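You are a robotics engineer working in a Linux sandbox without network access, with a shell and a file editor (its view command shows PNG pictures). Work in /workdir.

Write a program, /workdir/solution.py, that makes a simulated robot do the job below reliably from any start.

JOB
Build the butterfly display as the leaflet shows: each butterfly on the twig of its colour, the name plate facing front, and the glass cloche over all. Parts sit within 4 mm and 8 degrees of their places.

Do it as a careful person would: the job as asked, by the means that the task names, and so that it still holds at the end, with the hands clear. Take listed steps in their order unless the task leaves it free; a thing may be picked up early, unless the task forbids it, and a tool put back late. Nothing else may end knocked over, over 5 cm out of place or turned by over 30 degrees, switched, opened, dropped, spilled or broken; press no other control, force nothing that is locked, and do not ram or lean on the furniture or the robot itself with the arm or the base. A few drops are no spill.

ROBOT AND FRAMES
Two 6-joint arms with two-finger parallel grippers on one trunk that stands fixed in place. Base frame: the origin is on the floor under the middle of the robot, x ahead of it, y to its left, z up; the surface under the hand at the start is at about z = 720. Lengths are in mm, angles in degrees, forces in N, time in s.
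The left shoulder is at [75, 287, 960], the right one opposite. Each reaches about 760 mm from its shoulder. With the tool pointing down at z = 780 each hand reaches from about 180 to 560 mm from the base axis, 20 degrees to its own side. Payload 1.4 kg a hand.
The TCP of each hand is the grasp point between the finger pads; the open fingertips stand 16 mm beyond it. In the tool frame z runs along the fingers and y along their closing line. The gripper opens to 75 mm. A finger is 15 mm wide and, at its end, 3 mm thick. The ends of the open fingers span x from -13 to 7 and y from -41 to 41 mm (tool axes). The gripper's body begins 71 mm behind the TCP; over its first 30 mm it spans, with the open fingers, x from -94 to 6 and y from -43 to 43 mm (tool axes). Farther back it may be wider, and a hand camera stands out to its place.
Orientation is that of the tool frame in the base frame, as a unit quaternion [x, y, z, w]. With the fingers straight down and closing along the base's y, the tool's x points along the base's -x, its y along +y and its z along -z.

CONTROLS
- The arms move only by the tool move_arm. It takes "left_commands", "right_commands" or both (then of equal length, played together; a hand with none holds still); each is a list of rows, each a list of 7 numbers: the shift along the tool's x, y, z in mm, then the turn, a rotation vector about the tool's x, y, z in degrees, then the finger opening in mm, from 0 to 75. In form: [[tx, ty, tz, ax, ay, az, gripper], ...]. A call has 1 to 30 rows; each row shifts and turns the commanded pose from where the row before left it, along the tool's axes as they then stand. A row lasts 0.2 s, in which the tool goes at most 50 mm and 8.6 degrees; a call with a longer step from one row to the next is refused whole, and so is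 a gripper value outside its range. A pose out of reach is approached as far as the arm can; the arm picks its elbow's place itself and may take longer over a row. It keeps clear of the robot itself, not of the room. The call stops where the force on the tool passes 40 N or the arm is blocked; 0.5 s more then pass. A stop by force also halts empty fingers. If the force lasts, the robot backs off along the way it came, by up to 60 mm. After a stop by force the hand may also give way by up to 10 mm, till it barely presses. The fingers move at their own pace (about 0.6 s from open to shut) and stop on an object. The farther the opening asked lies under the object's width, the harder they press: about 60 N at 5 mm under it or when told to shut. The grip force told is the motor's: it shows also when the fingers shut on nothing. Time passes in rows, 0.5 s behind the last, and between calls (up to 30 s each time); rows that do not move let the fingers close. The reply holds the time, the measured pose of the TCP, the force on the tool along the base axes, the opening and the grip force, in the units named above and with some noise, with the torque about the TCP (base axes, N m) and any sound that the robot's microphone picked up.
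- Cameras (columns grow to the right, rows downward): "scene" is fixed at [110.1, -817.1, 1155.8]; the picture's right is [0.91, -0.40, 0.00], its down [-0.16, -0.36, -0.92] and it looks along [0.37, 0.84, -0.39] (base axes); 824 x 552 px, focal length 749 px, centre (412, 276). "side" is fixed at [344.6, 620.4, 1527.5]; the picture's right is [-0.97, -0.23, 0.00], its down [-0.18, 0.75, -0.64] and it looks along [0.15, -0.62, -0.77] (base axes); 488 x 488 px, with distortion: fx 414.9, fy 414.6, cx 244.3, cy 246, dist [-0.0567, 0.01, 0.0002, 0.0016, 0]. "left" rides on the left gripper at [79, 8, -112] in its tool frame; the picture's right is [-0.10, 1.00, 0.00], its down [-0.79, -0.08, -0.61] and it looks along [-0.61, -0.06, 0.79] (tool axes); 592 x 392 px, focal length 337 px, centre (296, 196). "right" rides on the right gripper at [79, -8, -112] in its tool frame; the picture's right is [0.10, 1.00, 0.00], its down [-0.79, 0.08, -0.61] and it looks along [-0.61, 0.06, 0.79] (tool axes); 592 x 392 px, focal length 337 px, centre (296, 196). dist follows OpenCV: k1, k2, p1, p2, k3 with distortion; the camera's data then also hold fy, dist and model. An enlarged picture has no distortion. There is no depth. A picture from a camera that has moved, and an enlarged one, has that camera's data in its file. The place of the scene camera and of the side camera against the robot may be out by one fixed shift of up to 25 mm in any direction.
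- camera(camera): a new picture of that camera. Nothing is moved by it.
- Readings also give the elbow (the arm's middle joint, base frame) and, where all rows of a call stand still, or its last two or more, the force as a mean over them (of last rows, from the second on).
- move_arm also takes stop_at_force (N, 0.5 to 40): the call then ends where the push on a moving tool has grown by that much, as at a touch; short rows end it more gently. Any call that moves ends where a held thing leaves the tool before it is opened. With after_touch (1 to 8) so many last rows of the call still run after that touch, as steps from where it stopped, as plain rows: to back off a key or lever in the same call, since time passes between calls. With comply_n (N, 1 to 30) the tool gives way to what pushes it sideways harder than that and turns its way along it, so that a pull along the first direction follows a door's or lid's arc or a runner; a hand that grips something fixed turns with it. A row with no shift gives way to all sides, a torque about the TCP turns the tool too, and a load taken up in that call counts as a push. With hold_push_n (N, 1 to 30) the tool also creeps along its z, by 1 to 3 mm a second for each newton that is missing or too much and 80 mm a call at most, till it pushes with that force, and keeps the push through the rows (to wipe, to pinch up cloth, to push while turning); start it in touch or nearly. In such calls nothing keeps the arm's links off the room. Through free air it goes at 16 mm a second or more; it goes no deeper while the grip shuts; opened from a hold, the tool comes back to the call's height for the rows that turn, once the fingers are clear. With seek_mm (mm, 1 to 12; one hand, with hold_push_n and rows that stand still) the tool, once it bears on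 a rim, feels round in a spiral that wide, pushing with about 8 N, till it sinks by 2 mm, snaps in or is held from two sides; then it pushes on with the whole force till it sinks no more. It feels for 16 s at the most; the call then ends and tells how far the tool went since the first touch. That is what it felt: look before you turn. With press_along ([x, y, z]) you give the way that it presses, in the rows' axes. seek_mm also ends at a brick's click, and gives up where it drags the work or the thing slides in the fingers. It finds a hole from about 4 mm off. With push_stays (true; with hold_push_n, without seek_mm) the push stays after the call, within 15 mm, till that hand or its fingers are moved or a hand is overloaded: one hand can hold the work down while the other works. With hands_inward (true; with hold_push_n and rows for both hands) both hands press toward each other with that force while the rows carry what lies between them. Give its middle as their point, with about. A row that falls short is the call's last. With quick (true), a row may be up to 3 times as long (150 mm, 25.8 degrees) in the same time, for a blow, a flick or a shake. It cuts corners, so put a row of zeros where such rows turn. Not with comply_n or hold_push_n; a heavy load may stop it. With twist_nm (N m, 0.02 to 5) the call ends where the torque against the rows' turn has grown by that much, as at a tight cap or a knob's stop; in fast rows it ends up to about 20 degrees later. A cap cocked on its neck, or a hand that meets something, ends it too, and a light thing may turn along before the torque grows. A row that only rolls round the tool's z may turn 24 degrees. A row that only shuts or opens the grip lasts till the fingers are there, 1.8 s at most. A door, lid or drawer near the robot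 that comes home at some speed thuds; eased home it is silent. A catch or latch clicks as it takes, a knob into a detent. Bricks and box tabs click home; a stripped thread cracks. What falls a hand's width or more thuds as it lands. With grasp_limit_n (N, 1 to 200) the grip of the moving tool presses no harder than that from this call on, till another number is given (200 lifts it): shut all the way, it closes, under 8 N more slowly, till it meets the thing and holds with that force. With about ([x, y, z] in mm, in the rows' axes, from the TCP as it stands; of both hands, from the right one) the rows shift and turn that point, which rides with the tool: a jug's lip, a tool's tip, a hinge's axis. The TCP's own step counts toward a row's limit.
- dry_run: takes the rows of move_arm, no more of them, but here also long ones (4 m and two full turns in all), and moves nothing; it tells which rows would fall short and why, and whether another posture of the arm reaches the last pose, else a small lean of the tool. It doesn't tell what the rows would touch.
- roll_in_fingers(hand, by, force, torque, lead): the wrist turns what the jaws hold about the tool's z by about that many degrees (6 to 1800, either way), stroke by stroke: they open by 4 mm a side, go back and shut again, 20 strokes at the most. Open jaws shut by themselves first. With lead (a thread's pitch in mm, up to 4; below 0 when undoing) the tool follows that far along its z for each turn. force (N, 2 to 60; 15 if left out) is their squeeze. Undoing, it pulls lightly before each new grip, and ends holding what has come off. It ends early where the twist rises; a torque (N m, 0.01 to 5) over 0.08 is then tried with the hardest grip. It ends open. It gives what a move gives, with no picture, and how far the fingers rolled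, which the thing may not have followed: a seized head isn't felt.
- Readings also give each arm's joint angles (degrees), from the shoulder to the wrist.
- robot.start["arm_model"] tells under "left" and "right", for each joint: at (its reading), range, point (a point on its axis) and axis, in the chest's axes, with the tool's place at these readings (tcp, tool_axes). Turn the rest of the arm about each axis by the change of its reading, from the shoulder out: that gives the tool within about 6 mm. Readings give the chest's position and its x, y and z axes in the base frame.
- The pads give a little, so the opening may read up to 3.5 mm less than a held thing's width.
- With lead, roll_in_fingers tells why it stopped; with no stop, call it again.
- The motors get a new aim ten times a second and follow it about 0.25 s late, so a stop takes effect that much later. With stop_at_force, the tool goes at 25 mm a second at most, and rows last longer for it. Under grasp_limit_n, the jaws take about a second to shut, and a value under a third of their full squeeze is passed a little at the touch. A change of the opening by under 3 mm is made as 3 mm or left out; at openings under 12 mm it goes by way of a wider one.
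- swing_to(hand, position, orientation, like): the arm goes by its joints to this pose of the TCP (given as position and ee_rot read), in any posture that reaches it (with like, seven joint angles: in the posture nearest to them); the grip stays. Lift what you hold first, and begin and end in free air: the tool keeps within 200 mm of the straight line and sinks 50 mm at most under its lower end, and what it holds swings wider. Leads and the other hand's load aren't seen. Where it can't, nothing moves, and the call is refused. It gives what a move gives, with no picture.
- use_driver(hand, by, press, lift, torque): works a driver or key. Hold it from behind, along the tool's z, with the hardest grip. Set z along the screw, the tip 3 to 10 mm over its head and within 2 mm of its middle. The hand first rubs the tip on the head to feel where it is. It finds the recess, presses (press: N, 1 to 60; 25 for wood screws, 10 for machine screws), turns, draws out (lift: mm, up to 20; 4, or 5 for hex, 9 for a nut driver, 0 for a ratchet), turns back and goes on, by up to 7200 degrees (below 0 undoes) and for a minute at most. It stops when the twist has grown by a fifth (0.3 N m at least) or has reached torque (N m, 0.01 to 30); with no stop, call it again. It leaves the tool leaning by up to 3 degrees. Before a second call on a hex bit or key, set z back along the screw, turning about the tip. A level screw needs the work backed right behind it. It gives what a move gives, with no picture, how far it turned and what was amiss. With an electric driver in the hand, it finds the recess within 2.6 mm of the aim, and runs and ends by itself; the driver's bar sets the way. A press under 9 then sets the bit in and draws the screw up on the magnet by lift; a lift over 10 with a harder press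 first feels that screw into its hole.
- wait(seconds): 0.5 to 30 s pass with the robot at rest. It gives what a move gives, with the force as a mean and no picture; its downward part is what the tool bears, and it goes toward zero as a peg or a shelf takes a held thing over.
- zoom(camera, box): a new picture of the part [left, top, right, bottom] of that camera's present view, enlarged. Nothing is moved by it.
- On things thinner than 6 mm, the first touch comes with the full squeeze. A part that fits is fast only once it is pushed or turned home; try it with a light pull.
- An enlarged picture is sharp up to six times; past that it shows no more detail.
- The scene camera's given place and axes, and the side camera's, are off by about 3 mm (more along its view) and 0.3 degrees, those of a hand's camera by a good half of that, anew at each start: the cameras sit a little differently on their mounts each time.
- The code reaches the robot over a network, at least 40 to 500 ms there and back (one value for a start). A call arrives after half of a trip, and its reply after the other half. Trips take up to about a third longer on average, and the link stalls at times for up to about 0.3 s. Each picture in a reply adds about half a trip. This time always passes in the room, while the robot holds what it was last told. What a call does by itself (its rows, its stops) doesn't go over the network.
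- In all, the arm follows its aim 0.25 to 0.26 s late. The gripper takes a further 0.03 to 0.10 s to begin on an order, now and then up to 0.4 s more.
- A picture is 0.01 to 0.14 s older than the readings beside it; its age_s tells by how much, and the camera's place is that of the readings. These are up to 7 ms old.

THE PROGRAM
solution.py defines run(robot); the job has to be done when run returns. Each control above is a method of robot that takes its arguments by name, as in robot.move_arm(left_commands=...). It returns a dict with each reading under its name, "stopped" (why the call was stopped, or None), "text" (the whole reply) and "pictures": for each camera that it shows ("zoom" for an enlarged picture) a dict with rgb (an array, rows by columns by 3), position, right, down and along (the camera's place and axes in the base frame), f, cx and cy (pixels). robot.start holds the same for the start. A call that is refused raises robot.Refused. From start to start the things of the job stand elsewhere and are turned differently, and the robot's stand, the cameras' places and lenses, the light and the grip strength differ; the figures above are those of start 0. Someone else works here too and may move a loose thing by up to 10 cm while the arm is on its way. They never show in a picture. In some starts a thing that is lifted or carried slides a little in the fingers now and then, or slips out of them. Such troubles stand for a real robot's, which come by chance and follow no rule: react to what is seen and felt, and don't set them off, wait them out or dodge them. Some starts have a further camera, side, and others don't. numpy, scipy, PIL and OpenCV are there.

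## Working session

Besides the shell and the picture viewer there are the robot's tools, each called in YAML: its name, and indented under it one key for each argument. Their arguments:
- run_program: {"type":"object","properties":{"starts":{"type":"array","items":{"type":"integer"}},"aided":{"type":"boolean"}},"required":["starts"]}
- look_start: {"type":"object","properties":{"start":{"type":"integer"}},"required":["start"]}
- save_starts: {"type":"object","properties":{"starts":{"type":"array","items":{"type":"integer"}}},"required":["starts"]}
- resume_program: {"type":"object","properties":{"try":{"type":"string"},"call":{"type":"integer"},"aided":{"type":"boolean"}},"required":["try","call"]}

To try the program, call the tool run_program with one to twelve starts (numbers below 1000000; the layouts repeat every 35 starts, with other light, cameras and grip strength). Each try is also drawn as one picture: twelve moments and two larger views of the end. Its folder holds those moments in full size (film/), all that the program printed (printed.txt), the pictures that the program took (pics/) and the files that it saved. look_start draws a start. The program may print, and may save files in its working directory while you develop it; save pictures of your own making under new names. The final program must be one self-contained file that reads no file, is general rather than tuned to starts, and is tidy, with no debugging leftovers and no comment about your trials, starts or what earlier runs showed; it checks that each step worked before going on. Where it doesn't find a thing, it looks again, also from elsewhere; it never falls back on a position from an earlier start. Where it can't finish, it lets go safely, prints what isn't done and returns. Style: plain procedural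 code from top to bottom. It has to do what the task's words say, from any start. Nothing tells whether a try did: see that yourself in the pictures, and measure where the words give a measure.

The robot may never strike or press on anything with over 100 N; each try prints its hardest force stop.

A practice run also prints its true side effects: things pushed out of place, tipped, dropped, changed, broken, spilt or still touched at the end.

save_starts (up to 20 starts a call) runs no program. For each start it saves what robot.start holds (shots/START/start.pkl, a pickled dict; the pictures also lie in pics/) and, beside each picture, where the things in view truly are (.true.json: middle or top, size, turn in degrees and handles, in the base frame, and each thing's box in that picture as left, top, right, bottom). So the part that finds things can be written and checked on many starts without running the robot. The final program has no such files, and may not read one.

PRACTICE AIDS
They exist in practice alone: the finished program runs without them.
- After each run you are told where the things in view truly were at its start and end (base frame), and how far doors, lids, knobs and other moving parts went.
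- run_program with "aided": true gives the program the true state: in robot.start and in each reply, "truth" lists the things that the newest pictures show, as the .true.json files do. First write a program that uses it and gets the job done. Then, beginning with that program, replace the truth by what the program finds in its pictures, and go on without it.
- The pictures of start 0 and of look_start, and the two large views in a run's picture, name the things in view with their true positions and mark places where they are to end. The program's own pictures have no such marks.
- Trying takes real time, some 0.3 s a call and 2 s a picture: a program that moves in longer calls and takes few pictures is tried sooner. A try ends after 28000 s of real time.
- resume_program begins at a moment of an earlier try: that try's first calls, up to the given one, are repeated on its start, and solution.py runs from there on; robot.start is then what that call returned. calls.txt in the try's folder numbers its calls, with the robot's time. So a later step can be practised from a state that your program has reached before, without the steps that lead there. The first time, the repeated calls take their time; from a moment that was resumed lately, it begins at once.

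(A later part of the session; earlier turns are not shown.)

```bash
cd /workdir && cat src/a_geometry.py src/b_shapes.py
```

```text
"""Builds the butterfly display: ornaments and name plate, lower branch, four
butterflies, upper branch, five butterflies, glass cloche.

Lengths are in mm and angles in degrees. Poses are 4x4 matrices in the table
frame: its origin is the middle of the moss as first seen, x points away from
the name plate's slot and z up.
"""
import itertools

import cv2
import numpy as np
from scipy.spatial import ConvexHull, cKDTree
from scipy.spatial.transform import Rotation

HANDS = ("left", "right")
OTHER = {"left": "right", "right": "left"}
UP = np.array([0.0, 0.0, 1.0])
MOSS_HEIGHT, TRAY, TABLE = 765.0, -36.0, -45.0


class Trouble(Exception):
    """A step did not work; the text says how."""


class HostMissing(Trouble):
    """What a part is to go into is not where it was."""


# ---------------------------------------------------------------- geometry

def turn(vector):
    return Rotation.from_rotvec(np.radians(vector)).as_matrix()


def turn_of(matrix):
    return np.degrees(Rotation.from_matrix(matrix[..., :3, :3]).as_rotvec())


def frame(rotation=np.eye(3), position=(0, 0, 0)):
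    rotation, position = np.asarray(rotation), np.asarray(position)
    shape = np.broadcast_shapes(rotation.shape[:-2], position.shape[:-1])
    pose = np.zeros(shape + (4, 4))
    pose[..., :3, :3], pose[..., :3, 3], pose[..., 3, 3] = rotation, position, 1
    return pose


def shift(*position):
    return frame(position=position if len(position) == 3 else position[0])


def spin(axis, angle):
    """Pose turned about coordinate axis 0, 1 or 2; angle may be an array."""
    angle = np.radians(angle)
    pose = np.tile(np.eye(4), np.shape(angle) + (1, 1))
    a, b = (axis + 1) % 3, (axis + 2) % 3
    pose[..., a, a] = pose[..., b, b] = np.cos(angle)
    pose[..., b, a] = np.sin(angle)
    pose[..., a, b] = -np.sin(angle)
    return pose


def twist(vector):
    return frame(turn(vector[3:6]), vector[:3])


def inv(pose):
    return np.linalg.inv(pose)


def apply(pose, points):
    return np.asarray(points, float) @ pose[:3, :3].T + pose[:3, 3]


def norm(vectors):
    return np.sqrt(np.einsum("...i,...i", vectors, vectors))


def unit(vectors):
    return vectors / np.maximum(norm(vectors), 1e-9)[..., None]


def tilt_of(pose):
    return np.degrees(np.arccos(np.clip(pose[..., 2, 2], -1, 1)))


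def heading(vector):
    return np.degrees(np.arctan2(vector[1], vector[0]))


def wrap(angle):
    return (angle + 180) % 360 - 180


def swing(start, end):
    """The least rotation that takes one direction to another."""
    axis = np.cross(start, end) + [1e-9, 0, 0]
    angle = np.degrees(np.arctan2(norm(axis), np.sum(start * end, axis=-1)))
    return turn(unit(axis) * angle[..., None])


def between(start, end, share):
    rotation = start[:3, :3] @ turn(turn_of(inv(start) @ end) * share)
    return frame(rotation, start[:3, 3] + share * (end[:3, 3] - start[:3, 3]))


def pointing(yaw, pitch=0.0, roll=0.0):
    """Tool axes with the fingers down, then pitched toward the heading yaw."""
    return spin(2, yaw) @ spin(1, -np.asarray(pitch)) @ spin(0, roll) @ spin(1, 180)


def least_squares(residuals, start, rounds, soft):
    """Gauss-Newton fit that discounts residuals beyond soft after two rounds."""
    values = np.array(start, float)
    for index in range(rounds):
        now = residuals(values)
        slopes = np.array([(residuals(values + step) - now) * 1e3
                           for step in np.eye(len(values)) * 1e-3])
        weights = 1 / (1 + (now / soft) ** 2 * (index > 1))
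        values -= np.linalg.solve(slopes * weights @ slopes.T, slopes @ (weights * now))
    return values


# -------------------------------------------------------------- kinematics

SHOULDER = {"left": (60, 300, 960.1), "right": (60, -300, 960.1)}
WRIST_TO_TOOL = shift(166.3, 0, -44) @ spin(1, 90)
STRAIGHT_ELBOW = 13.8
JOINT_LOW = np.array([-110, -88, 17, -88, -88, -118])
JOINT_HIGH = np.array([110, 118, 175, 88, 88, 118])
LINK_MASSES = ((1, 1.5, (0, 0, 132)), (2, 1.0, (122, 0, 30)), (3, 0.45, (74, 0, 40)),
               (4, 0.4, (35, 0, 0)), (6, 0.6, (-40, 0, -90)))
JOINT_FLEX = np.array([0, 0.04, 0.02, 0.36, 0.7, 0])
JOINT_PLAY = np.array([0, 0.1, 0, 0.08, 0.08, 0.04])
FIRST_JOINT_PLAY = 0.1
MOTOR_GIVE = np.array([0, 0.72, 0.72, 5.7, 5.7, 0])
# how far friction holds each motor back, and how fast that builds up when the joint turns round
FRICTION_LAG = np.array([0.1, 0.32, 0.14, 0.1, 0.15, 0.1])
FRICTION_RATE = np.array([0.8, 3.5, 1.2, 0.8, 1.1, 1.1])


def links(hand, joints):
    """Frames of the six links and of the tool, in the robot's frame."""
    q = np.moveaxis(np.asarray(joints, float), -1, 0)
    steps = [shift(SHOULDER[hand]) @ spin(2, q[0]), shift(20, 0, 0) @ spin(1, q[1]),
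             shift(0, 0, 264) @ spin(1, q[2] - 90), shift(245, 0, 60) @ spin(1, q[3]),
             shift(74, 0, 0) @ spin(2, q[4]), spin(0, q[5]), WRIST_TO_TOOL]
    return list(itertools.accumulate(steps, np.matmul))


def joints_for(hand, poses):
    """Elbow-up joint angles for tool poses in the robot's frame; NaN beyond reach."""
    wrist = poses @ inv(WRIST_TO_TOOL)
    x, y, z = np.moveaxis(wrist[..., :3, 3] - SHOULDER[hand], -1, 0)
    first = np.degrees(np.arctan2(y, x))
    local = spin(2, -first) @ wrist
    fifth = np.degrees(np.arcsin(np.clip(local[..., 1, 0], -1, 1)))
    sixth = np.degrees(np.arctan2(-local[..., 1, 2], local[..., 1, 1]))
    dip = np.arctan2(-local[..., 2, 0], local[..., 0, 0])
    dip = np.where(dip < -np.pi / 2, dip + 2 * np.pi, dip)
    out, up = np.hypot(x, y) - 20 - 74 * np.cos(dip), z + 74 * np.sin(dip)
    span, forearm = np.hypot(out, up), np.hypot(245, 60)
    with np.errstate(invalid="ignore"):
        at_shoulder = np.arccos((264 ** 2 + span ** 2 - forearm ** 2) / (2 * 264 * span))
        at_elbow = np.arccos((264 ** 2 + forearm ** 2 - span ** 2) / (2 * 264 * forearm))
    second = np.degrees(np.arctan2(out, up) - at_shoulder)
    third = 180 - np.degrees(at_elbow - np.arctan2(60, 245))
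    fourth = np.degrees(dip) - second - third + 90
    return np.stack([first, second, third, fourth, fifth, sixth], axis=-1)


def joint_room(joints):
    """Degrees to the nearest joint limit; the elbow ends where the arm is straight."""
    room = np.minimum(joints - JOINT_LOW, JOINT_HIGH - joints).min(axis=-1)
    return np.nan_to_num(np.minimum(room, (joints[..., 2] - 24) / 3), nan=-99)


def torques_of(hand, joints, masses):
    """The torques in N m that (link, kg, place) masses put on the joints."""
    frames = links(hand, joints)
    torques = np.zeros(np.shape(joints))
    for link, mass, middle in masses:
        place = frames[link] @ np.r_[middle, 1]
        for joint, axis in enumerate((2, 1, 1, 1, 2, 0)[:link + 1]):
            arm, way = place - frames[joint][..., 3], frames[joint][..., axis]
            lever = arm[..., 0] * way[..., 1] - arm[..., 1] * way[..., 0]
            torques[..., joint] += lever * mass * 0.00981
    return torques


def sag(hand, joints, load):
    """How far the links hang below the motors' angles under their weight and a load (kg)."""
    torques = torques_of(hand, joints, LINK_MASSES + ((6, load, (0, 0, 0)),))
    return JOINT_FLEX * torques + JOINT_PLAY * np.tanh(torques / 0.05)


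def give(arm, joints):
    """How far the soft motors yield to the arm's load."""
    return MOTOR_GIVE * torques_of(arm["hand"], joints, [(6, arm["load"], (0, 0, 9))])


def shortfall(arm, joints):
    """What an almost straight arm loses of the lead that its tool has over the readings."""
    first, second, half_bend = np.radians([joints[..., 0], joints[..., 1], (joints[..., 2] - STRAIGHT_ELBOW) / 2])
    outward = arm["lead"][0] * np.cos(first) + arm["lead"][1] * np.sin(first)
    kept = np.clip(41 * np.sin(half_bend) / (np.abs(outward * np.sin(second + half_bend)) + 1e-6), 0, 1)
    return np.multiply.outer(1 - kept, np.r_[arm["lead"], 0])


def true_tool(arm, joints):
    """Where the tool truly is in the table frame at these motor angles."""
    bent = joints + arm["offsets"] + sag(arm["hand"], joints, arm["load"])
    bent[..., 0] += arm["play"]
    return arm["mount"] @ shift(-shortfall(arm, joints)) @ links(arm["hand"], bent)[-1]


def rough_joints(arm, poses, rounds=6):
    """Motor angles for tool poses of the table frame, leaving out the sag."""
    poses, short = inv(arm["mount"]) @ poses, np.zeros(3)
    for _ in range(rounds):
        joints = joints_for(arm["hand"], shift(short) @ poses) - arm["offsets"]
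        short = shortfall(arm, joints)
    return joints


def motor_joints(arm, pose):
    """The motor angles that bring the tool to this pose of the table frame."""
    joints = rough_joints(arm, pose, 10)
    joints[0] -= arm["play"]
    return joints - sag(arm["hand"], joints, arm["load"])


# ------------------------------------------------------------------ shapes

def thinned(points, spacing):
    """Indices of about one point for each cube of that size."""
    return np.unique(np.round(points[:, :3] / spacing), axis=0, return_index=True)[1]


def solid(points, colour=None, spacing=2.0, rough=0.0):
    """A convex piece with its planes and with samples of its edges and its skin.

    rough tells by how many mm the real outline may differ from the piece's.
    """
    hull = ConvexHull(points)
    edges, skin = [], []
    for face, corners in enumerate(hull.simplices):
        normal, (a, b, c) = hull.equations[face, :3], hull.points[corners]
        count = int(max(norm(b - a), norm(c - a)) / spacing * 1.5) + 2
        u, v = np.array(np.triu_indices(count + 1)) / count
        spots = a + np.outer(u, b - a) + np.outer(1 - v, c - a)
        skin.append(np.c_[spots, np.tile(normal, (len(spots), 1))])
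        for corner, other in enumerate(hull.neighbors[face]):
            beside = hull.equations[other, :3]
            if other > face and normal @ beside < 0.9999:
                start, end = hull.points[np.delete(corners, corner)]
                count = int(norm(end - start) / spacing) + 1
                edges += [np.r_[start + (end - start) * share, unit(end - start), normal, beside]
                          for share in (np.arange(count) + 0.5) / count]
    skin, corners = np.concatenate(skin), hull.points[hull.vertices]
    middle = (corners.min(axis=0) + corners.max(axis=0)) / 2
    return dict(planes=np.unique(hull.equations.round(4), axis=0), corners=corners,
                middle=np.r_[middle, 1], size=norm(corners - middle).max(), colour=colour, rough=rough,
                edges=np.array(edges), skin=skin[thinned(skin, spacing)])


def ring(radius, height, at=(0, 0), sides=24):
    angles = np.arange(sides) * 2 * np.pi / sides
    return np.c_[at[0] + radius * np.cos(angles), at[1] + radius * np.sin(angles),
                 np.full(sides, height)]


def lathe(profile, colour=None, at=(0, 0), sides=24, spacing=2.0, rough=0.0):
    """A round piece from (radius, height) pairs."""
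    return solid(np.concatenate([ring(*step, at, sides) for step in profile]), colour, spacing, rough)


def disc(radius, height, colour, at=(0, 0)):
    return lathe([(radius, height - 0.03), (radius, height + 0.03)], colour, at)


def box(xs, ys, zs, colour=None, spacing=2.0):
    return solid(list(itertools.product(xs, ys, zs)), colour, spacing)


def slot(x, y, z, half_x, half_y):
    return box((x - half_x, x + half_x), (y - half_y, y + half_y), (z - 0.03, z + 0.03), "hole")


def prism(outline, heights, colour):
    return solid([(*corner, height) for corner in outline for height in heights], colour)


def depth_in(piece, points):
    """How far points lie inside a piece; below zero they lie outside."""
    return -(points @ piece["planes"][:, :3].T + piece["planes"][:, 3]).max(axis=1)


def shape(pieces, *bounds):
    """Joins pieces and keeps the samples that no other piece covers; bounds widen what it rests on."""
    joined = dict(pieces=pieces)
    for kind, cover in (("edges", 0.1), ("skin", 0.01)):
        samples = np.concatenate([piece[kind] for piece in pieces])
        owner = np.repeat(np.arange(len(pieces)), [len(piece[kind]) for piece in pieces])
        bare = np.max([depth_in(piece, samples[:, :3]) for piece in pieces], axis=0) < cover
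        joined[kind], joined[kind + "_owner"] = samples[bare], owner[bare]
    joined["colours"] = np.array([piece["colour"] or "" for piece in pieces])
    joined["rough"] = np.array([piece["rough"] if piece["colour"] else np.inf for piece in pieces])
    corners = np.concatenate([piece["corners"] for piece in pieces] + list(bounds))
    joined["middle"] = (corners.min(axis=0) + corners.max(axis=0)) / 2
    joined["radius"] = norm(corners - joined["middle"]).max()
    joined["hull"] = solid(corners[thinned(corners, 3)], spacing=50)
    joined["cloud"] = joined["skin"][thinned(joined["skin"], 2.5 + joined["radius"] / 150), :3]
    return joined


def key_outline(half):
    """The branches' pegs and sockets: a square with two corners cut off."""
    return np.array([(1, 1), (1, -1), (-0.29, -1), (-1, -0.29), (-1, 0.29), (-0.29, 1)]) * half


def polar(radius, angle):
    return radius * np.array([np.cos(np.radians(angle)), np.sin(np.radians(angle))])


LOWER_SLEEVES = {"green": (48, -32, 46.8), "white": (48, 32, 46.8),
                 "orange": (52, -90, 46.8), "blue": (52, 90, 46.8)}
UPPER_SLEEVES = {"purple": (0, 0, 70), "teal": (40, -58, 50.4), "pink": (40, 58, 50.4),
                 "red": (40, -132, 50.4), "yellow": (40, 132, 50.4)}
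RINGS = {"fir cone": (-34, -43), "toadstool": (-34, 43), "snail": (-34, 0)}
SLOT_X, TRUNK_X = -59.55, 4.0


def branch_shape(trunk, sleeves):
    pieces = trunk + [prism(key_outline(6.5), (0, 12.5), "wood")]
    for colour, (radius, angle, top) in sleeves.items():
        at = polar(radius, angle)
        pieces += [lathe([(6.1, top - 12), (6.1, top)], colour, at),
                   disc(2.4, top, "hole", at),
                   lathe([(5.9, top - 15.5), (5.9, top - 12)], None, at, 12)]
        if radius:
            joints = [apply(spin(2, angle) @ shift(out, 0, height) @ spin(1, 70), ring(size, 0, sides=10))
                      for out, height, size in ((8, top - 26, 5.3), (radius / 2 + 3, top - 21.5, 4.5),
                                                (radius, top - 13, 3.4))]
            pieces += [solid(np.r_[joints[0], joints[1]], "twig", 3, 0.8),
                       solid(np.r_[joints[1], joints[2]], "twig", 3, 0.8)]
    return shape(pieces)


def butterfly_shape(colour):
    fore = [(1, 39.4), (1, 41.5), (12.1, 57.2), (15.5, 56.7), (18.7, 55), (21, 52.2), (22.2, 48.5),
            (21.8, 45), (20.3, 41.8), (17.8, 39.3)]
    hind = [(1, 41), (2.6, 28.5), (6.5, 27.4), (10.3, 28.3), (13.3, 30.5), (15.2, 33.7), (15.4, 37),
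            (14.3, 41)]
    patch = [(2, 36), (4, 30.5), (9, 31), (16.5, 43), (17, 49), (11, 52.5), (2, 41.5)]
    pieces = [lathe([(6, 12), (6, 21.5), (2.7, 25.5)], "brown"),
              lathe([(1.3, 0), (2, 3), (2, 12.5)], "pin", sides=12, spacing=1),
              lathe([(0.9, 25), (1.7, 43), (1.1, 48.3)], "black", sides=8, rough=0.2)]
    for side in (-1, 1):
        for corners, half, shade, rough in ((fore, 0.35, "wing", 0.4), (hind, 0.2, "wing", 0.4),
                                            (patch, 0.4, colour, np.inf)):
            corners = [(x, side * y, z) for y, z in corners for x in (-half, half)]
            pieces.append(solid(corners, shade, rough=rough))
    return shape(pieces)


def ornament_shape(pieces, *bounds):
    return shape([*pieces, lathe([(1.6, 0), (3, 3.5), (3, 9.5)], "peg", sides=16, spacing=1)], *bounds)


def whorl(first, last):
    """The snail's spiral tube between two angles from its mouth."""
    mouth = apply(shift(3.36, 0, -15.6) @ spin(0, 90), ring(1, 0, sides=16) * (9.25, 7.1, 1))
    return solid(np.concatenate([apply(shift(0, 0, 31.6) @ spin(2, angle), mouth * np.exp(-angle / 706))
                                 for angle in range(first, last + 1, 20 + first // 40)]), "shell", rough=0.3)


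def base_shape():
    pieces = [lathe([(73.1, 0), (76, -12)], "moss", sides=90, spacing=6),
              lathe([(99.4, -23), (96.5, -8), (93, -4)], "mahogany", sides=36, spacing=4, rough=np.inf),
              lathe([(95.6, TRAY), (99.3, -30), (100, -22)], "mahogany", sides=96, spacing=6.6, rough=0.4),
              slot(SLOT_X, 0, 0, 3, 28.5), slot(TRUNK_X, 0, 0, 6.9, 6.9)]
    for at, colour in zip(RINGS.values(), ("brown", "red", "yellow")):
        pieces += [disc(6.16, 0.15, colour, at), disc(3.27, 0.18, "hole", at)]
    return shape(pieces)


def tray_shape():
    """The racks and stands that are fixed on the tray."""
    blocks = [((x - 11, x + 11), (y - 95, y + 95), -20) for x, y in RACKS]
    blocks += [((x - 20, x + 20), (y - 20, y + 20), -20) for x, y in STANDS.values()]
    blocks += [((-151, -129), (-36, 36), -24), ((-111, -89), (265, 415), -22)]
    holes = [disc(2.4, -20, "hole", at) for at in RACK_HOLES] + [slot(-140, 0, -24, 3, 28.5)]
    holes += [slot(x, y, -20, 6.9, 6.9) for x, y in STANDS.values()]
    return shape([box(xs, ys, (TRAY, top), "wood", 3) for xs, ys, top in blocks] + holes)


RACKS = ((55, -215), (-20, -260), (-95, -305))
RACK_HOLES = [(x, y + step) for x, y in RACKS for step in (-75, 0, 75)]
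STANDS = {"lower branch": (-85, 190), "upper branch": (75, 180)}
FINGERTIP = [(5.5, 37.5, 15.7), (5.5, 39.9, 15.7), (-6.5, 37.5, 15.5), (6.5, 43.3, -3.9), (6.5, 37.5, -3.9)]
SHAPES = {
    "base": base_shape(),
    "tray": tray_shape(),
    "fingertips": shape([solid([(x, side * y, z) for x, y, z in FINGERTIP], "finger", 1) for side in (-1, 1)]),
    "fir cone": ornament_shape([lathe([(4, 9.3), (8.2, 12.3), (10.3, 17), (10.7, 22), (9.9, 28), (6.9, 36.5),
                                       (2.6, 43)], "scales", rough=1.0)]),
    "toadstool": ornament_shape([lathe([(12.5, 30), (12.3, 33), (9.8, 37), (5, 40), (1, 41)], "red"),
                                 lathe([(6.8, 8), (5.4, 30.5)], "stem")]),
    "snail": ornament_shape([whorl(120, 400), whorl(0, 160), whorl(360, 770), whorl(720, 1500),
                             lathe([(6, 8), (6, 12)], "olive")], ring(11, 12), ring(11, 31)),
    "name plate": shape([box((-2.5, 2.5), (-28, 28), (0, 29), "black"),
                         box((-2.53, -2.47), (-25, 25), (10, 27), "gold")]),
    "lower branch": branch_shape([lathe([(14.3, 12), (13.8, 38), (12.8, 64)], "bark", spacing=3, rough=0.3),
                                  disc(12.7, 64, "wood"),
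                                  prism(key_outline(6.9), (64, 64.06), "hole")], LOWER_SLEEVES),
    "upper branch": branch_shape([lathe([(12.8, 12), (10.8, 33), (8.3, 54.5)], "bark", spacing=3, rough=0.4)],
                                 UPPER_SLEEVES),
    "cloche": shape([lathe([(7, 190), (13, 195), (13, 207), (6, 212.5)], "knob", rough=0.4),
                     lathe([(81.75, 0.47), (81.75, 0.53)], "rim", sides=90, spacing=4),
                     lathe([(83, 1), (83, 128), (77, 149), (59, 167), (32, 179), (5, 183)], None,
                           sides=36, spacing=5)]),
    **{colour + " butterfly": butterfly_shape(colour) for colour in (*LOWER_SLEEVES, *UPPER_SLEEVES)},
}


def finger_pieces(side):
    """One finger with its slide, shut, in the tool's frame."""
    cuts = [(16, -6, 3), (0, -22, 8), (-30, -50, 21), (-57, -96, 28), (-85, -96, 28)]
    return [solid([(x, side * y, z) for z, back, thick in cuts[first:last]
                   for x in (back, 6.5) for y in (0, thick)], spacing=8)
            for first, last in ((0, 2), (1, 3), (2, 4), (3, 5))]


FINGERS = {side: finger_pieces(side) for side in (-1, 1)}
PALM = [box((-96, 7), (-45, 45), (-100, -68), spacing=12),
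        lathe([(30, -85), (30, -195)], at=(-43, 0), sides=10, spacing=12),
        box((62, 104), (-28, 28), (-143, -96), spacing=12),
        box((-20, 70), (-14, 14), (-133, -107), spacing=12)]
ARM_PIECES = {2: box((-35, 280), (-38, 38), (-20, 95), spacing=16),
              3: box((-35, 110), (-38, 38), (-35, 75), spacing=16)}


def hand_pieces(opening):
    """The gripper's pieces, each with its place in the tool's frame."""
    fingers = [(piece, shift(0, side * opening / 2, 0)) for side in FINGERS for piece in FINGERS[side]]
    return fingers + [(piece, np.eye(4)) for piece in PALM]


HAND_CORNERS = np.concatenate([apply(place, piece["corners"]) for piece, place in hand_pieces(30)])


def arm_pieces(arm, joints, opening):
    """The pieces of a whole arm, each with its place in the table frame."""
    frames = links(arm["hand"], joints + arm["offsets"])
    tool = true_tool(arm, joints)
    return ([(piece, tool @ place) for piece, place in hand_pieces(opening)]
            + [(piece, arm["mount"] @ frames[link]) for link, piece in ARM_PIECES.items()])


def placed_pieces(name, pose):
    """The pieces of a thing that hide what is behind them."""
    return [(piece, pose) for piece in SHAPES[name]["pieces"] if name != "cloche"]
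```

```bash
cd /workdir && cat src/c_vision.py
```

```text
# ------------------------------------------------------------------ vision

# hue, half width of hue, least and most saturation, least and most brightness
COLOURS = {
    "moss": (76, 18, 0.40, 0.85, 0.15, 0.9), "green": (115, 22, 0.45, 1, 0.15, 1),
    "teal": (175, 20, 0.40, 1, 0.12, 1), "blue": (227, 16, 0.50, 1, 0.15, 1),
    "purple": (273, 18, 0.38, 1, 0.12, 1), "pink": (340, 14, 0.25, 0.62, 0.3, 1),
    "red": (4, 10, 0.64, 1, 0.15, 1), "orange": (25, 7, 0.74, 1, 0.33, 1),
    "yellow": (47, 8, 0.62, 1, 0.25, 1), "gold": (43, 7, 0.57, 0.9, 0.2, 0.85),
    "olive": (42, 10, 0.45, 0.8, 0.12, 0.6), "brown": (24, 5, 0.53, 0.88, 0.08, 0.48),
    "bark": (27, 7, 0.33, 0.62, 0.1, 0.55), "twig": (27, 7, 0.33, 0.62, 0.1, 0.55),
    "wood": (31, 6, 0.38, 0.7, 0.25, 1), "white": (30, 180, 0, 0.17, 0.35, 1),
    "stem": (35, 25, 0.08, 0.42, 0.2, 1), "pin": (30, 180, 0, 0.4, 0.1, 1),
    "shell": (43, 6, 0.62, 0.9, 0.25, 1), "mahogany": (16, 8, 0.4, 0.85, 0.08, 0.6),
    "wing": (30, 180, 0, 0.45, 0, 0.5), "scales": (23, 6, 0.4, 0.9, 0.03, 0.72),
    "black": (30, 180, 0, 1, 0, 0.2), "finger": (30, 180, 0, 0.35, 0, 0.35),
    "sheen": (30, 180, 0, 0.12, 0, 0.6), "peg": (39, 7, 0.33, 0.72, 0.2, 1),
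}
MOSS_RGB, ROOM_RGB = np.array([0.37, 0.42, 0.215]), np.array([0.39, 0.36, 0.295])
DIMMEST, OVEREXPOSED = 0.04, 245
# how bright a pixel with none to three overexposed channels may truly be; colours that still count when too bright
MOST_GLARE, SUNLIT = (0, 1.4, 2.4, 0), ("brown", "gold", "scales")
# how far from the expected outline edges are sought, round by round
NEAR, FAR = (2.5, 1.5, 0.8, 0.6), (8, 6, 4, 2.5, 1.5, 0.8)


def picture_from(shot, pose, point, balance, fingers, other_arm):
    """A picture with its camera's pose, its pixels per mm at a point, its glare and what blocks its view.

    The fingers' pieces are placed in the camera's frame, the other arm's in the table frame.
    """
    rgb = cv2.GaussianBlur(shot["rgb"].astype(np.float32), (0, 0), 0.8)
    glare = np.nonzero(rgb.max(axis=2) > OVEREXPOSED)
    return dict(log=np.log(rgb * np.float32(balance / 255) + DIMMEST), glare=glare, clipped=rgb[glare] > OVEREXPOSED,
                pose=pose, f=shot["f"], centre=np.array([shot["cx"], shot["cy"]]) - 0.5,
                scale=shot["f"] / norm(point - pose[:3, 3]), fingers=fingers, other_arm=other_arm, maps={})


def project(picture, points):
    local = (points - picture["pose"][:3, 3]) @ picture["pose"][:3, :3]
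    return local[..., :2] / np.maximum(local[..., 2:], 1) * picture["f"] + picture["centre"]


def rays(picture, pixels):
    flat = (np.asarray(pixels) - picture["centre"]) / picture["f"]
    return unit(np.c_[flat, np.ones(len(flat))] @ picture["pose"][:3, :3].T)


def inside(picture, pixels, border=2):
    size = np.array(picture["log"].shape[1::-1])
    return ((pixels > border) & (pixels < size - 1 - border)).all(axis=-1)


def sample(image, pixels):
    """The image's values at an array of rows by columns of pixel positions."""
    return cv2.remap(image, pixels.astype(np.float32), None, cv2.INTER_LINEAR,
                     borderMode=cv2.BORDER_REPLICATE)


def brush(picture, size):
    """A round kernel about size mm across."""
    return cv2.getStructuringElement(cv2.MORPH_ELLIPSE, (int(size * picture["scale"] / 2) * 2 + 3,) * 2)


def rim_lines(picture):
    """Thin lines that are greener than what lies beside them, as the edge of the glass is."""
    green = cv2.GaussianBlur(picture["log"][..., 1] - picture["log"][..., 0], (0, 0), 0.8)
    return np.tanh(np.maximum(cv2.morphologyEx(green, cv2.MORPH_TOPHAT, brush(picture, 7)) - 0.025, 0) / 0.08)


def mottled(picture, image):
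    """The broad and mottled patches of an image, with their gaps and their deep shadows filled."""
    shade, size = np.uint8(np.clip(picture["log"][..., 0] * 70 + 230, 0, 255)), len(brush(picture, 4))
    mottle = cv2.blur(np.float32(cv2.absdiff(shade, cv2.medianBlur(shade, size)).clip(0, 6)), (size, size))
    warmth = cv2.blur(picture["log"][..., 0] - picture["log"][..., 2], brush(picture, 1.5).shape)
    shadows = np.clip((90 - np.float32(shade)) / 20, 0, 1) * np.clip(warmth / 0.06 - 1, 0, 1)
    image = cv2.morphologyEx(np.maximum(image, shadows), cv2.MORPH_CLOSE, brush(picture, 0.6))
    image *= np.clip(mottle - 1.3, 0, 1)
    return cv2.morphologyEx(image, cv2.MORPH_OPEN, brush(picture, 3))


def without_glare(picture, colour):
    """The picture's colours, with overexposed channels raised to what they would be on a thing of this colour."""
    rgb, glare, clipped = np.exp(picture["log"]) - DIMMEST, picture["glare"], picture["clipped"]
    hue, _, pale, deep, _, _ = COLOURS[colour]
    shade = cv2.cvtColor(np.float32([[(hue, (pale + deep) / 2, 1)]]), cv2.COLOR_HSV2RGB)[0, 0]
    light = np.minimum(rgb[glare][:, shade.argmin()] / shade.min(), np.take(MOST_GLARE, clipped.sum(axis=1)))
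    rgb[glare] = np.maximum(rgb[glare], clipped * np.outer(light, shade))
    return rgb


def colour_map(picture, colour, blur=0):
    """For each pixel, from 0 to 255, how well it matches a colour; the latest maps are kept."""
    maps = picture["maps"]
    if (colour, blur) in maps:
        image = maps.pop((colour, blur))
    elif blur:
        image = cv2.blur(colour_map(picture, colour), (2 * blur + 1, 2 * blur + 1))
    elif colour == "rim":
        image = np.uint8(255 * rim_lines(picture))
    else:
        hue, saturation, value = cv2.split(cv2.cvtColor(without_glare(picture, colour), cv2.COLOR_RGB2HSV))
        middle, width, pale, deep, dark, bright = COLOURS[colour]
        misses = [(np.abs(wrap(hue - middle)) - width) / (0.5 * width), (pale - saturation) / 0.08,
                  (saturation - deep) / 0.08, (dark - value) / 0.07,
                  np.minimum((np.minimum(value, 1) - bright) / 0.12, 0.55 if colour in SUNLIT else 1)]
        image = np.clip(1 - np.max(misses, axis=0), 0, 1)
        image = np.uint8(255 * (mottled(picture, image) if colour == "scales" else image))
    if len(maps) > 18:
        del maps[next(iter(maps))]
    maps[colour, blur] = image
    return image


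def likeness(picture, colour, pixels, blur=0):
    """From 0 to 1, how well the picture matches a colour at these pixels."""
    return sample(colour_map(picture, colour, blur), pixels) / 255


def patch_likeness(picture, colour, points, size):
    """From 0 to 1, how well the picture matches a colour over squares, size mm across, round these points."""
    sums = cv2.integral(colour_map(picture, colour), sdepth=cv2.CV_64F)
    halves = size / 2 * picture["f"] / norm(points - picture["pose"][:3, 3])
    signs = np.array([(1, 1), (-1, -1), (1, -1), (-1, 1)])
    corners = sample(sums, project(picture, points) + 0.5 + signs[:, None] * halves[:, None])
    return signs.prod(axis=1) @ corners / (255 * 4 * halves ** 2)


def hidden(eye, points, blockers):
    """Which points cannot be seen from the eye because of (piece, pose) blockers."""
    blocked = np.zeros(len(points), bool)
    balls = np.array([pose @ piece["middle"] for piece, pose in blockers]).reshape(-1, 4)[:, :3] - eye
    sizes = np.array([piece["size"] for piece, _ in blockers])
    along = unit(points - eye) @ balls.T
    crossed = (norm(balls) ** 2 - along ** 2 < sizes ** 2) & (along - sizes < norm(points - eye)[:, None])
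    for index in np.flatnonzero(crossed.any(axis=0)):
        (piece, pose), near = blockers[index], np.flatnonzero(crossed[:, index] & ~blocked)
        normals = piece["planes"][:, :3] @ pose[:3, :3].T
        offsets = piece["planes"][:, 3] + 0.25 - normals @ pose[:3, 3]
        start, end = points[near] @ normals.T + offsets, normals @ eye + offsets
        share = start / (start - end + 1e-9)
        enters = np.where(start > 0, np.where(end > 0, 2, share), 0).max(axis=1)
        leaves = np.where((start <= 0) & (end > 0), share, 1).min(axis=1)
        blocked[near] = enters < leaves
    return blocked


def unseen(picture, points, blockers):
    """Which points lie behind the blockers or the robot's hands in a picture."""
    fingers = [(piece, picture["pose"] @ place) for piece, place in picture["fingers"]]
    return hidden(picture["pose"][:3, 3], points, [*blockers, *fingers, *picture["other_arm"]])


def outline(picture, name, pose, blockers):
    """The visible silhouette samples of a shape's pieces: place, tangent, outward, piece."""
    model, eye = SHAPES[name], picture["pose"][:3, 3]
    edges, owners = model["edges"], model["edges_owner"]
    view = apply(inv(pose), eye) - edges[:, :3]
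    first, second = np.sum(edges[:, 6:9] * view, axis=1), np.sum(edges[:, 9:] * view, axis=1)
    edge_on = (model["colours"][owners] == "wing") & (np.abs(unit(view)[:, 0]) < 0.035)
    keep = np.flatnonzero((first * second < 0) & np.isfinite(model["rough"][owners]) & ~edge_on)
    keep = keep[inside(picture, project(picture, apply(pose, edges[keep, :3])))]
    keep = keep[~unseen(picture, apply(pose, edges[keep, :3]), placed_pieces(name, pose) + blockers)]
    outward = edges[keep, 6:9] * np.abs(second[keep, None]) + edges[keep, 9:] * np.abs(first[keep, None])
    return edges[keep, :3], edges[keep, 3:6], unit(outward), owners[keep]


def find_edges(picture, points, tangents, outward, colours, reach):
    """Searches across each silhouette sample, reach mm each way, for the edge in the picture.

    Gives the normals of the planes through the eye and those edges, and their strengths.
    """
    eye, pixels = picture["pose"][:3, 3], project(picture, points)
    across = np.cross(tangents, points - eye)
    across = unit(across * np.sign(np.sum(across * outward, axis=1))[:, None])
    normals = unit(project(picture, points + 0.05 * across) - pixels)
    spans = np.clip(reach * picture["f"] / norm(points - eye), 2, 40)[:, None]
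    steps = np.arange(-int(spans.max()) - 4, int(spans.max()) + 5)
    line = pixels[:, None] + steps[:, None] * normals[:, None]
    profile = sample(picture["log"], line)
    change = profile[:, 4:-2] - profile[:, 2:-4]
    grey = change.mean(axis=2)
    contrast = np.hypot(grey, 1.5 * norm(change - grey[..., None]))
    strength = np.zeros_like(contrast)
    for colour in set(colours):
        rows = colours == colour
        if colour == "hole":
            contrast[rows] = np.maximum(grey[rows], 0)
            match = 1.0
        elif colour == "rim":
            contrast[rows] = likeness(picture, colour, line[rows], 1)[:, 3:-3] / 3
            match = 1.0
        elif colour == "knob":
            contrast[rows] = 2 * np.maximum(change[rows, :, 0] - change[rows, :, 1], 0)
            match = 1.0
        elif colour == "scales":
            like = likeness(picture, colour, line[rows], int(picture["scale"] / 2) + 1)
            contrast[rows] = np.maximum(like[:, :-6] - like[:, 6:], 0) ** 2
            match = 1.0
        else:
            like = likeness(picture, colour, line[rows])
            like = np.maximum(like, 0.4 * likeness(picture, "sheen", line[rows])) if colour == "black" else like
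            match = (0.2 + 0.8 * np.maximum(like[:, :-6], like[:, 1:-5])) * (1 - 0.6 * like[:, 6:])
        strength[rows] = match * contrast[rows] / (contrast[rows] + 0.15)
    before, at, after = contrast[:, :-2], contrast[:, 1:-1], contrast[:, 2:]
    strength = strength[:, 1:-1] * ((at >= before) & (at > after))
    strength *= np.abs(steps[4:-4]) <= spans
    best = np.arange(len(points)), (strength * (1 - 0.4 * (steps[4:-4] / spans) ** 2)).argmax(axis=1)
    fine = (before - after)[best] / np.minimum(2 * (before - 2 * at + after)[best], -1e-6)
    found = pixels + (steps[4:-4][best[1]] + np.clip(fine, -0.5, 0.5))[:, None] * normals
    planes = unit(np.cross(rays(picture, found), tangents))
    return planes, strength[best] * inside(picture, found)


def moved(pose, step, centre):
    """The pose shifted and turned about a centre; step holds mm and degrees, table axes."""
    rotation = turn(step[..., 3:])
    return frame(rotation, centre - (rotation @ centre[..., None])[..., 0] + step[..., :3]) @ pose


def fit_edges(pictures, name, pose, doubt, blockers=(), reaches=NEAR, slack=(0.7, 0.12)):
    """Fits a thing's pose within its doubt, and the cameras' within their slack, to the edges seen.

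    Doubt and slack are in mm and degrees. Gives the pose, the share of its outline
    that was found, the pictures with their new camera poses and the information matrix.
    """
    model, views = SHAPES[name], [dict(picture) for picture in pictures]
    prior = np.concatenate([np.repeat(each, 6 // len(each)) for each in [doubt] + [slack] * len(views)]) ** -2.0
    total = np.zeros(len(prior))
    for index, reach in enumerate(reaches):
        if index % 2 == 0:
            outlines = [outline(view, name, pose, list(blockers)) for view in views]
        found = {}
        for k, (view, (points, tangents, outward, owners)) in enumerate(zip(views, outlines), 1):
            if len(points) > 3:
                planes, strength = find_edges(view, apply(pose, points), tangents @ pose[:3, :3].T,
                                              outward @ pose[:3, :3].T, model["colours"][owners],
                                              reach + model["rough"][owners])
                found[k] = points, planes @ view["pose"][:3, :3], strength, owners
        for _ in range(3):
            centres = [apply(pose, model["middle"])] + [view["pose"][:3, 3] for view in views]
            matrix, vector, (good, count) = np.diag(prior), prior * total, np.zeros((2, len(views)))
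            for k, (points, planes, strength, owners) in found.items():
                points, planes = apply(pose, points), planes @ views[k - 1]["pose"][:3, :3].T
                misses = np.sum(planes * (points - centres[k]), axis=1)
                grain = 0.2 + model["rough"][owners] + 0.5 * norm(centres[0] - centres[k]) / views[k - 1]["f"]
                weights = strength / (1 + (misses / np.maximum(0.3 * reach, 0.6 * grain)) ** 2) / grain ** 2
                slopes = np.zeros((len(points), len(prior)))
                for mover, sign in ((0, 1), (k, -1)):
                    slopes[:, 6 * mover:6 * mover + 6] = sign * np.c_[
                        planes, np.radians(np.cross(points - centres[mover], planes))]
                matrix, vector = matrix + slopes.T * weights @ slopes, vector + slopes.T @ (weights * misses)
                good[k - 1], count[k - 1] = np.sum((strength > 0.15) & (np.abs(misses) < 1.5 * grain)), len(points)
            steps = -np.linalg.solve(matrix, vector).reshape(-1, 6)
            total += steps.ravel()
            pose = moved(pose, steps[0], centres[0])
            for view, step, centre in zip(views, steps[1:], centres[1:]):
                view["pose"] = moved(view["pose"], step, centre)
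    return dict(pose=pose, pictures=views, information=matrix, support=good.sum() / (count.sum() + 10),
                found=good, sought=count)


RANDOM = np.random.default_rng(0)
UNTELLING = (None, "hole", "pin", "twig", "wing", "knob")
FAINT = ("stem", "wood", "peg", "olive", "black")


def telling_spots(name):
    """Skin samples, about as many of each piece with a telling colour: place, normal, weight.

    An ornament also has spots round its body, which count against that colour.
    """
    model, chosen = SHAPES[name], []
    for index, piece in enumerate(model["pieces"]):
        if piece["colour"] not in UNTELLING:
            own = RANDOM.permutation(np.flatnonzero(model["skin_owner"] == index))
            chosen += list(own[:100 if index == 0 else 25 if piece["colour"] in FAINT else 50])
    spots, colours = np.c_[model["skin"][chosen], np.ones(len(chosen))], model["colours"][model["skin_owner"][chosen]]
    halo = spots[:100 * (name in RINGS)] * (1, 1, 1, 1, 1, 1, -1)
    halo[:, :3] += 2.5 * halo[:, 3:6]
    return np.r_[spots, halo], np.r_[colours, colours[:len(halo)]]


SPOTS = {name: telling_spots(name) for name in SHAPES}
SPOTS["cloche"] = np.c_[ring(81.75, 0.5, sides=150), np.tile((0, 0, 1, 1), (150, 1))], np.full(150, "rim")


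def spots_in_sight(picture, name, pose, blockers):
    """The spots that are in sight, and some beside the outline that count against a colour."""
    (spots, colours), eye = SPOTS[name], picture["pose"][:3, 3]
    seen = ~unseen(picture, apply(pose, spots[:, :3]), placed_pieces(name, pose) + blockers) & (spots[:, 6] > 0)
    points, _, outward, owners = outline(picture, name, pose, blockers)
    shades, view = SHAPES[name]["colours"][owners], unit(apply(inv(pose), eye) - points)
    outward = unit(outward - view * np.sum(outward * view, axis=1)[:, None])
    halo = RANDOM.permutation(np.flatnonzero(~np.isin(shades, [*UNTELLING[1:], "rim"])))[:seen.sum() // 3]
    return (np.r_[spots[seen], np.c_[points + 2 * outward, outward, -np.ones(len(view))][halo]],
            np.r_[colours[seen], shades[halo]])


def colour_tallies(pictures, spot_sets, poses, blur):
    """For each colour and pose, how many spots agree with the pictures and how many are seen."""
    tallies, axes = {}, np.swapaxes(poses[:, :3, :3], 1, 2)
    for picture, (spots, colours) in zip(pictures, spot_sets):
        points = spots[:, :3] @ axes + poses[:, None, :3, 3]
        view, pixels = picture["pose"][:3, 3] - points, project(picture, points)
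        facing = np.einsum("...i,...i", unit(view), spots[:, 3:6] @ axes)
        facing = np.where(spots[:, 6] > 0, 3 * facing, 2 - 5 * np.abs(facing))
        weights = spots[:, 6] * np.clip(facing, 0, 1) * inside(picture, pixels)
        size = int(blur * picture["f"] / norm(picture["pose"][:3, 3] - poses[0, :3, 3]))
        for colour in set(colours):
            rows = colours == colour
            agreed = likeness(picture, colour, pixels[:, rows], size) * weights[:, rows]
            counts = np.array([agreed, np.maximum(weights[:, rows], 0)]).sum(axis=2)
            tallies[colour] = tallies.get(colour, 0) + counts
    return tallies


def colour_scores(pictures, spot_sets, poses, blur):
    """For each pose, up to 1, how well the colours in the pictures agree with the spots."""
    agreed, seen = sum(colour_tallies(pictures, spot_sets, poses, blur).values(), np.zeros((2, len(poses))))
    return agreed / (seen + 8)


def search(pictures, name, seeds, doubt, blockers=None, rounds=7, count=400):
    """Improves poses by trial: copies the best ones with ever smaller random changes.

    doubt gives the first changes in mm and degrees. With blockers the seeds lie
    close together, and only what is in sight at the first counts. Gives pose and score.
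    """
    spot_sets = [SPOTS[name] if blockers is None else spots_in_sight(picture, name, seeds[0], blockers)
                 for picture in pictures]
    poses, spread = np.asarray(seeds), np.repeat(doubt, 6 // len(doubt))
    middle = np.r_[SHAPES[name]["middle"], 1]
    for index in range(rounds + 1):
        scores = colour_scores(pictures, spot_sets, poses, 2.0 if index < 4 else 0.7)
        if blockers is not None:
            strays = np.c_[((poses - seeds[0]) @ middle)[:, :3], turn_of(poses @ inv(seeds[0]))]
            scores -= 0.006 * norm(strays / spread) ** 2
        best = poses[np.argsort(-scores)[:count // 16]]
        parents = best[RANDOM.integers(len(best), size=count)]
        steps = RANDOM.normal(size=(count, 6)) * spread * 0.7 ** index
        poses = np.concatenate([best, moved(parents, steps, (parents @ middle)[:, :3])])
    return best[0], scores.max()
```

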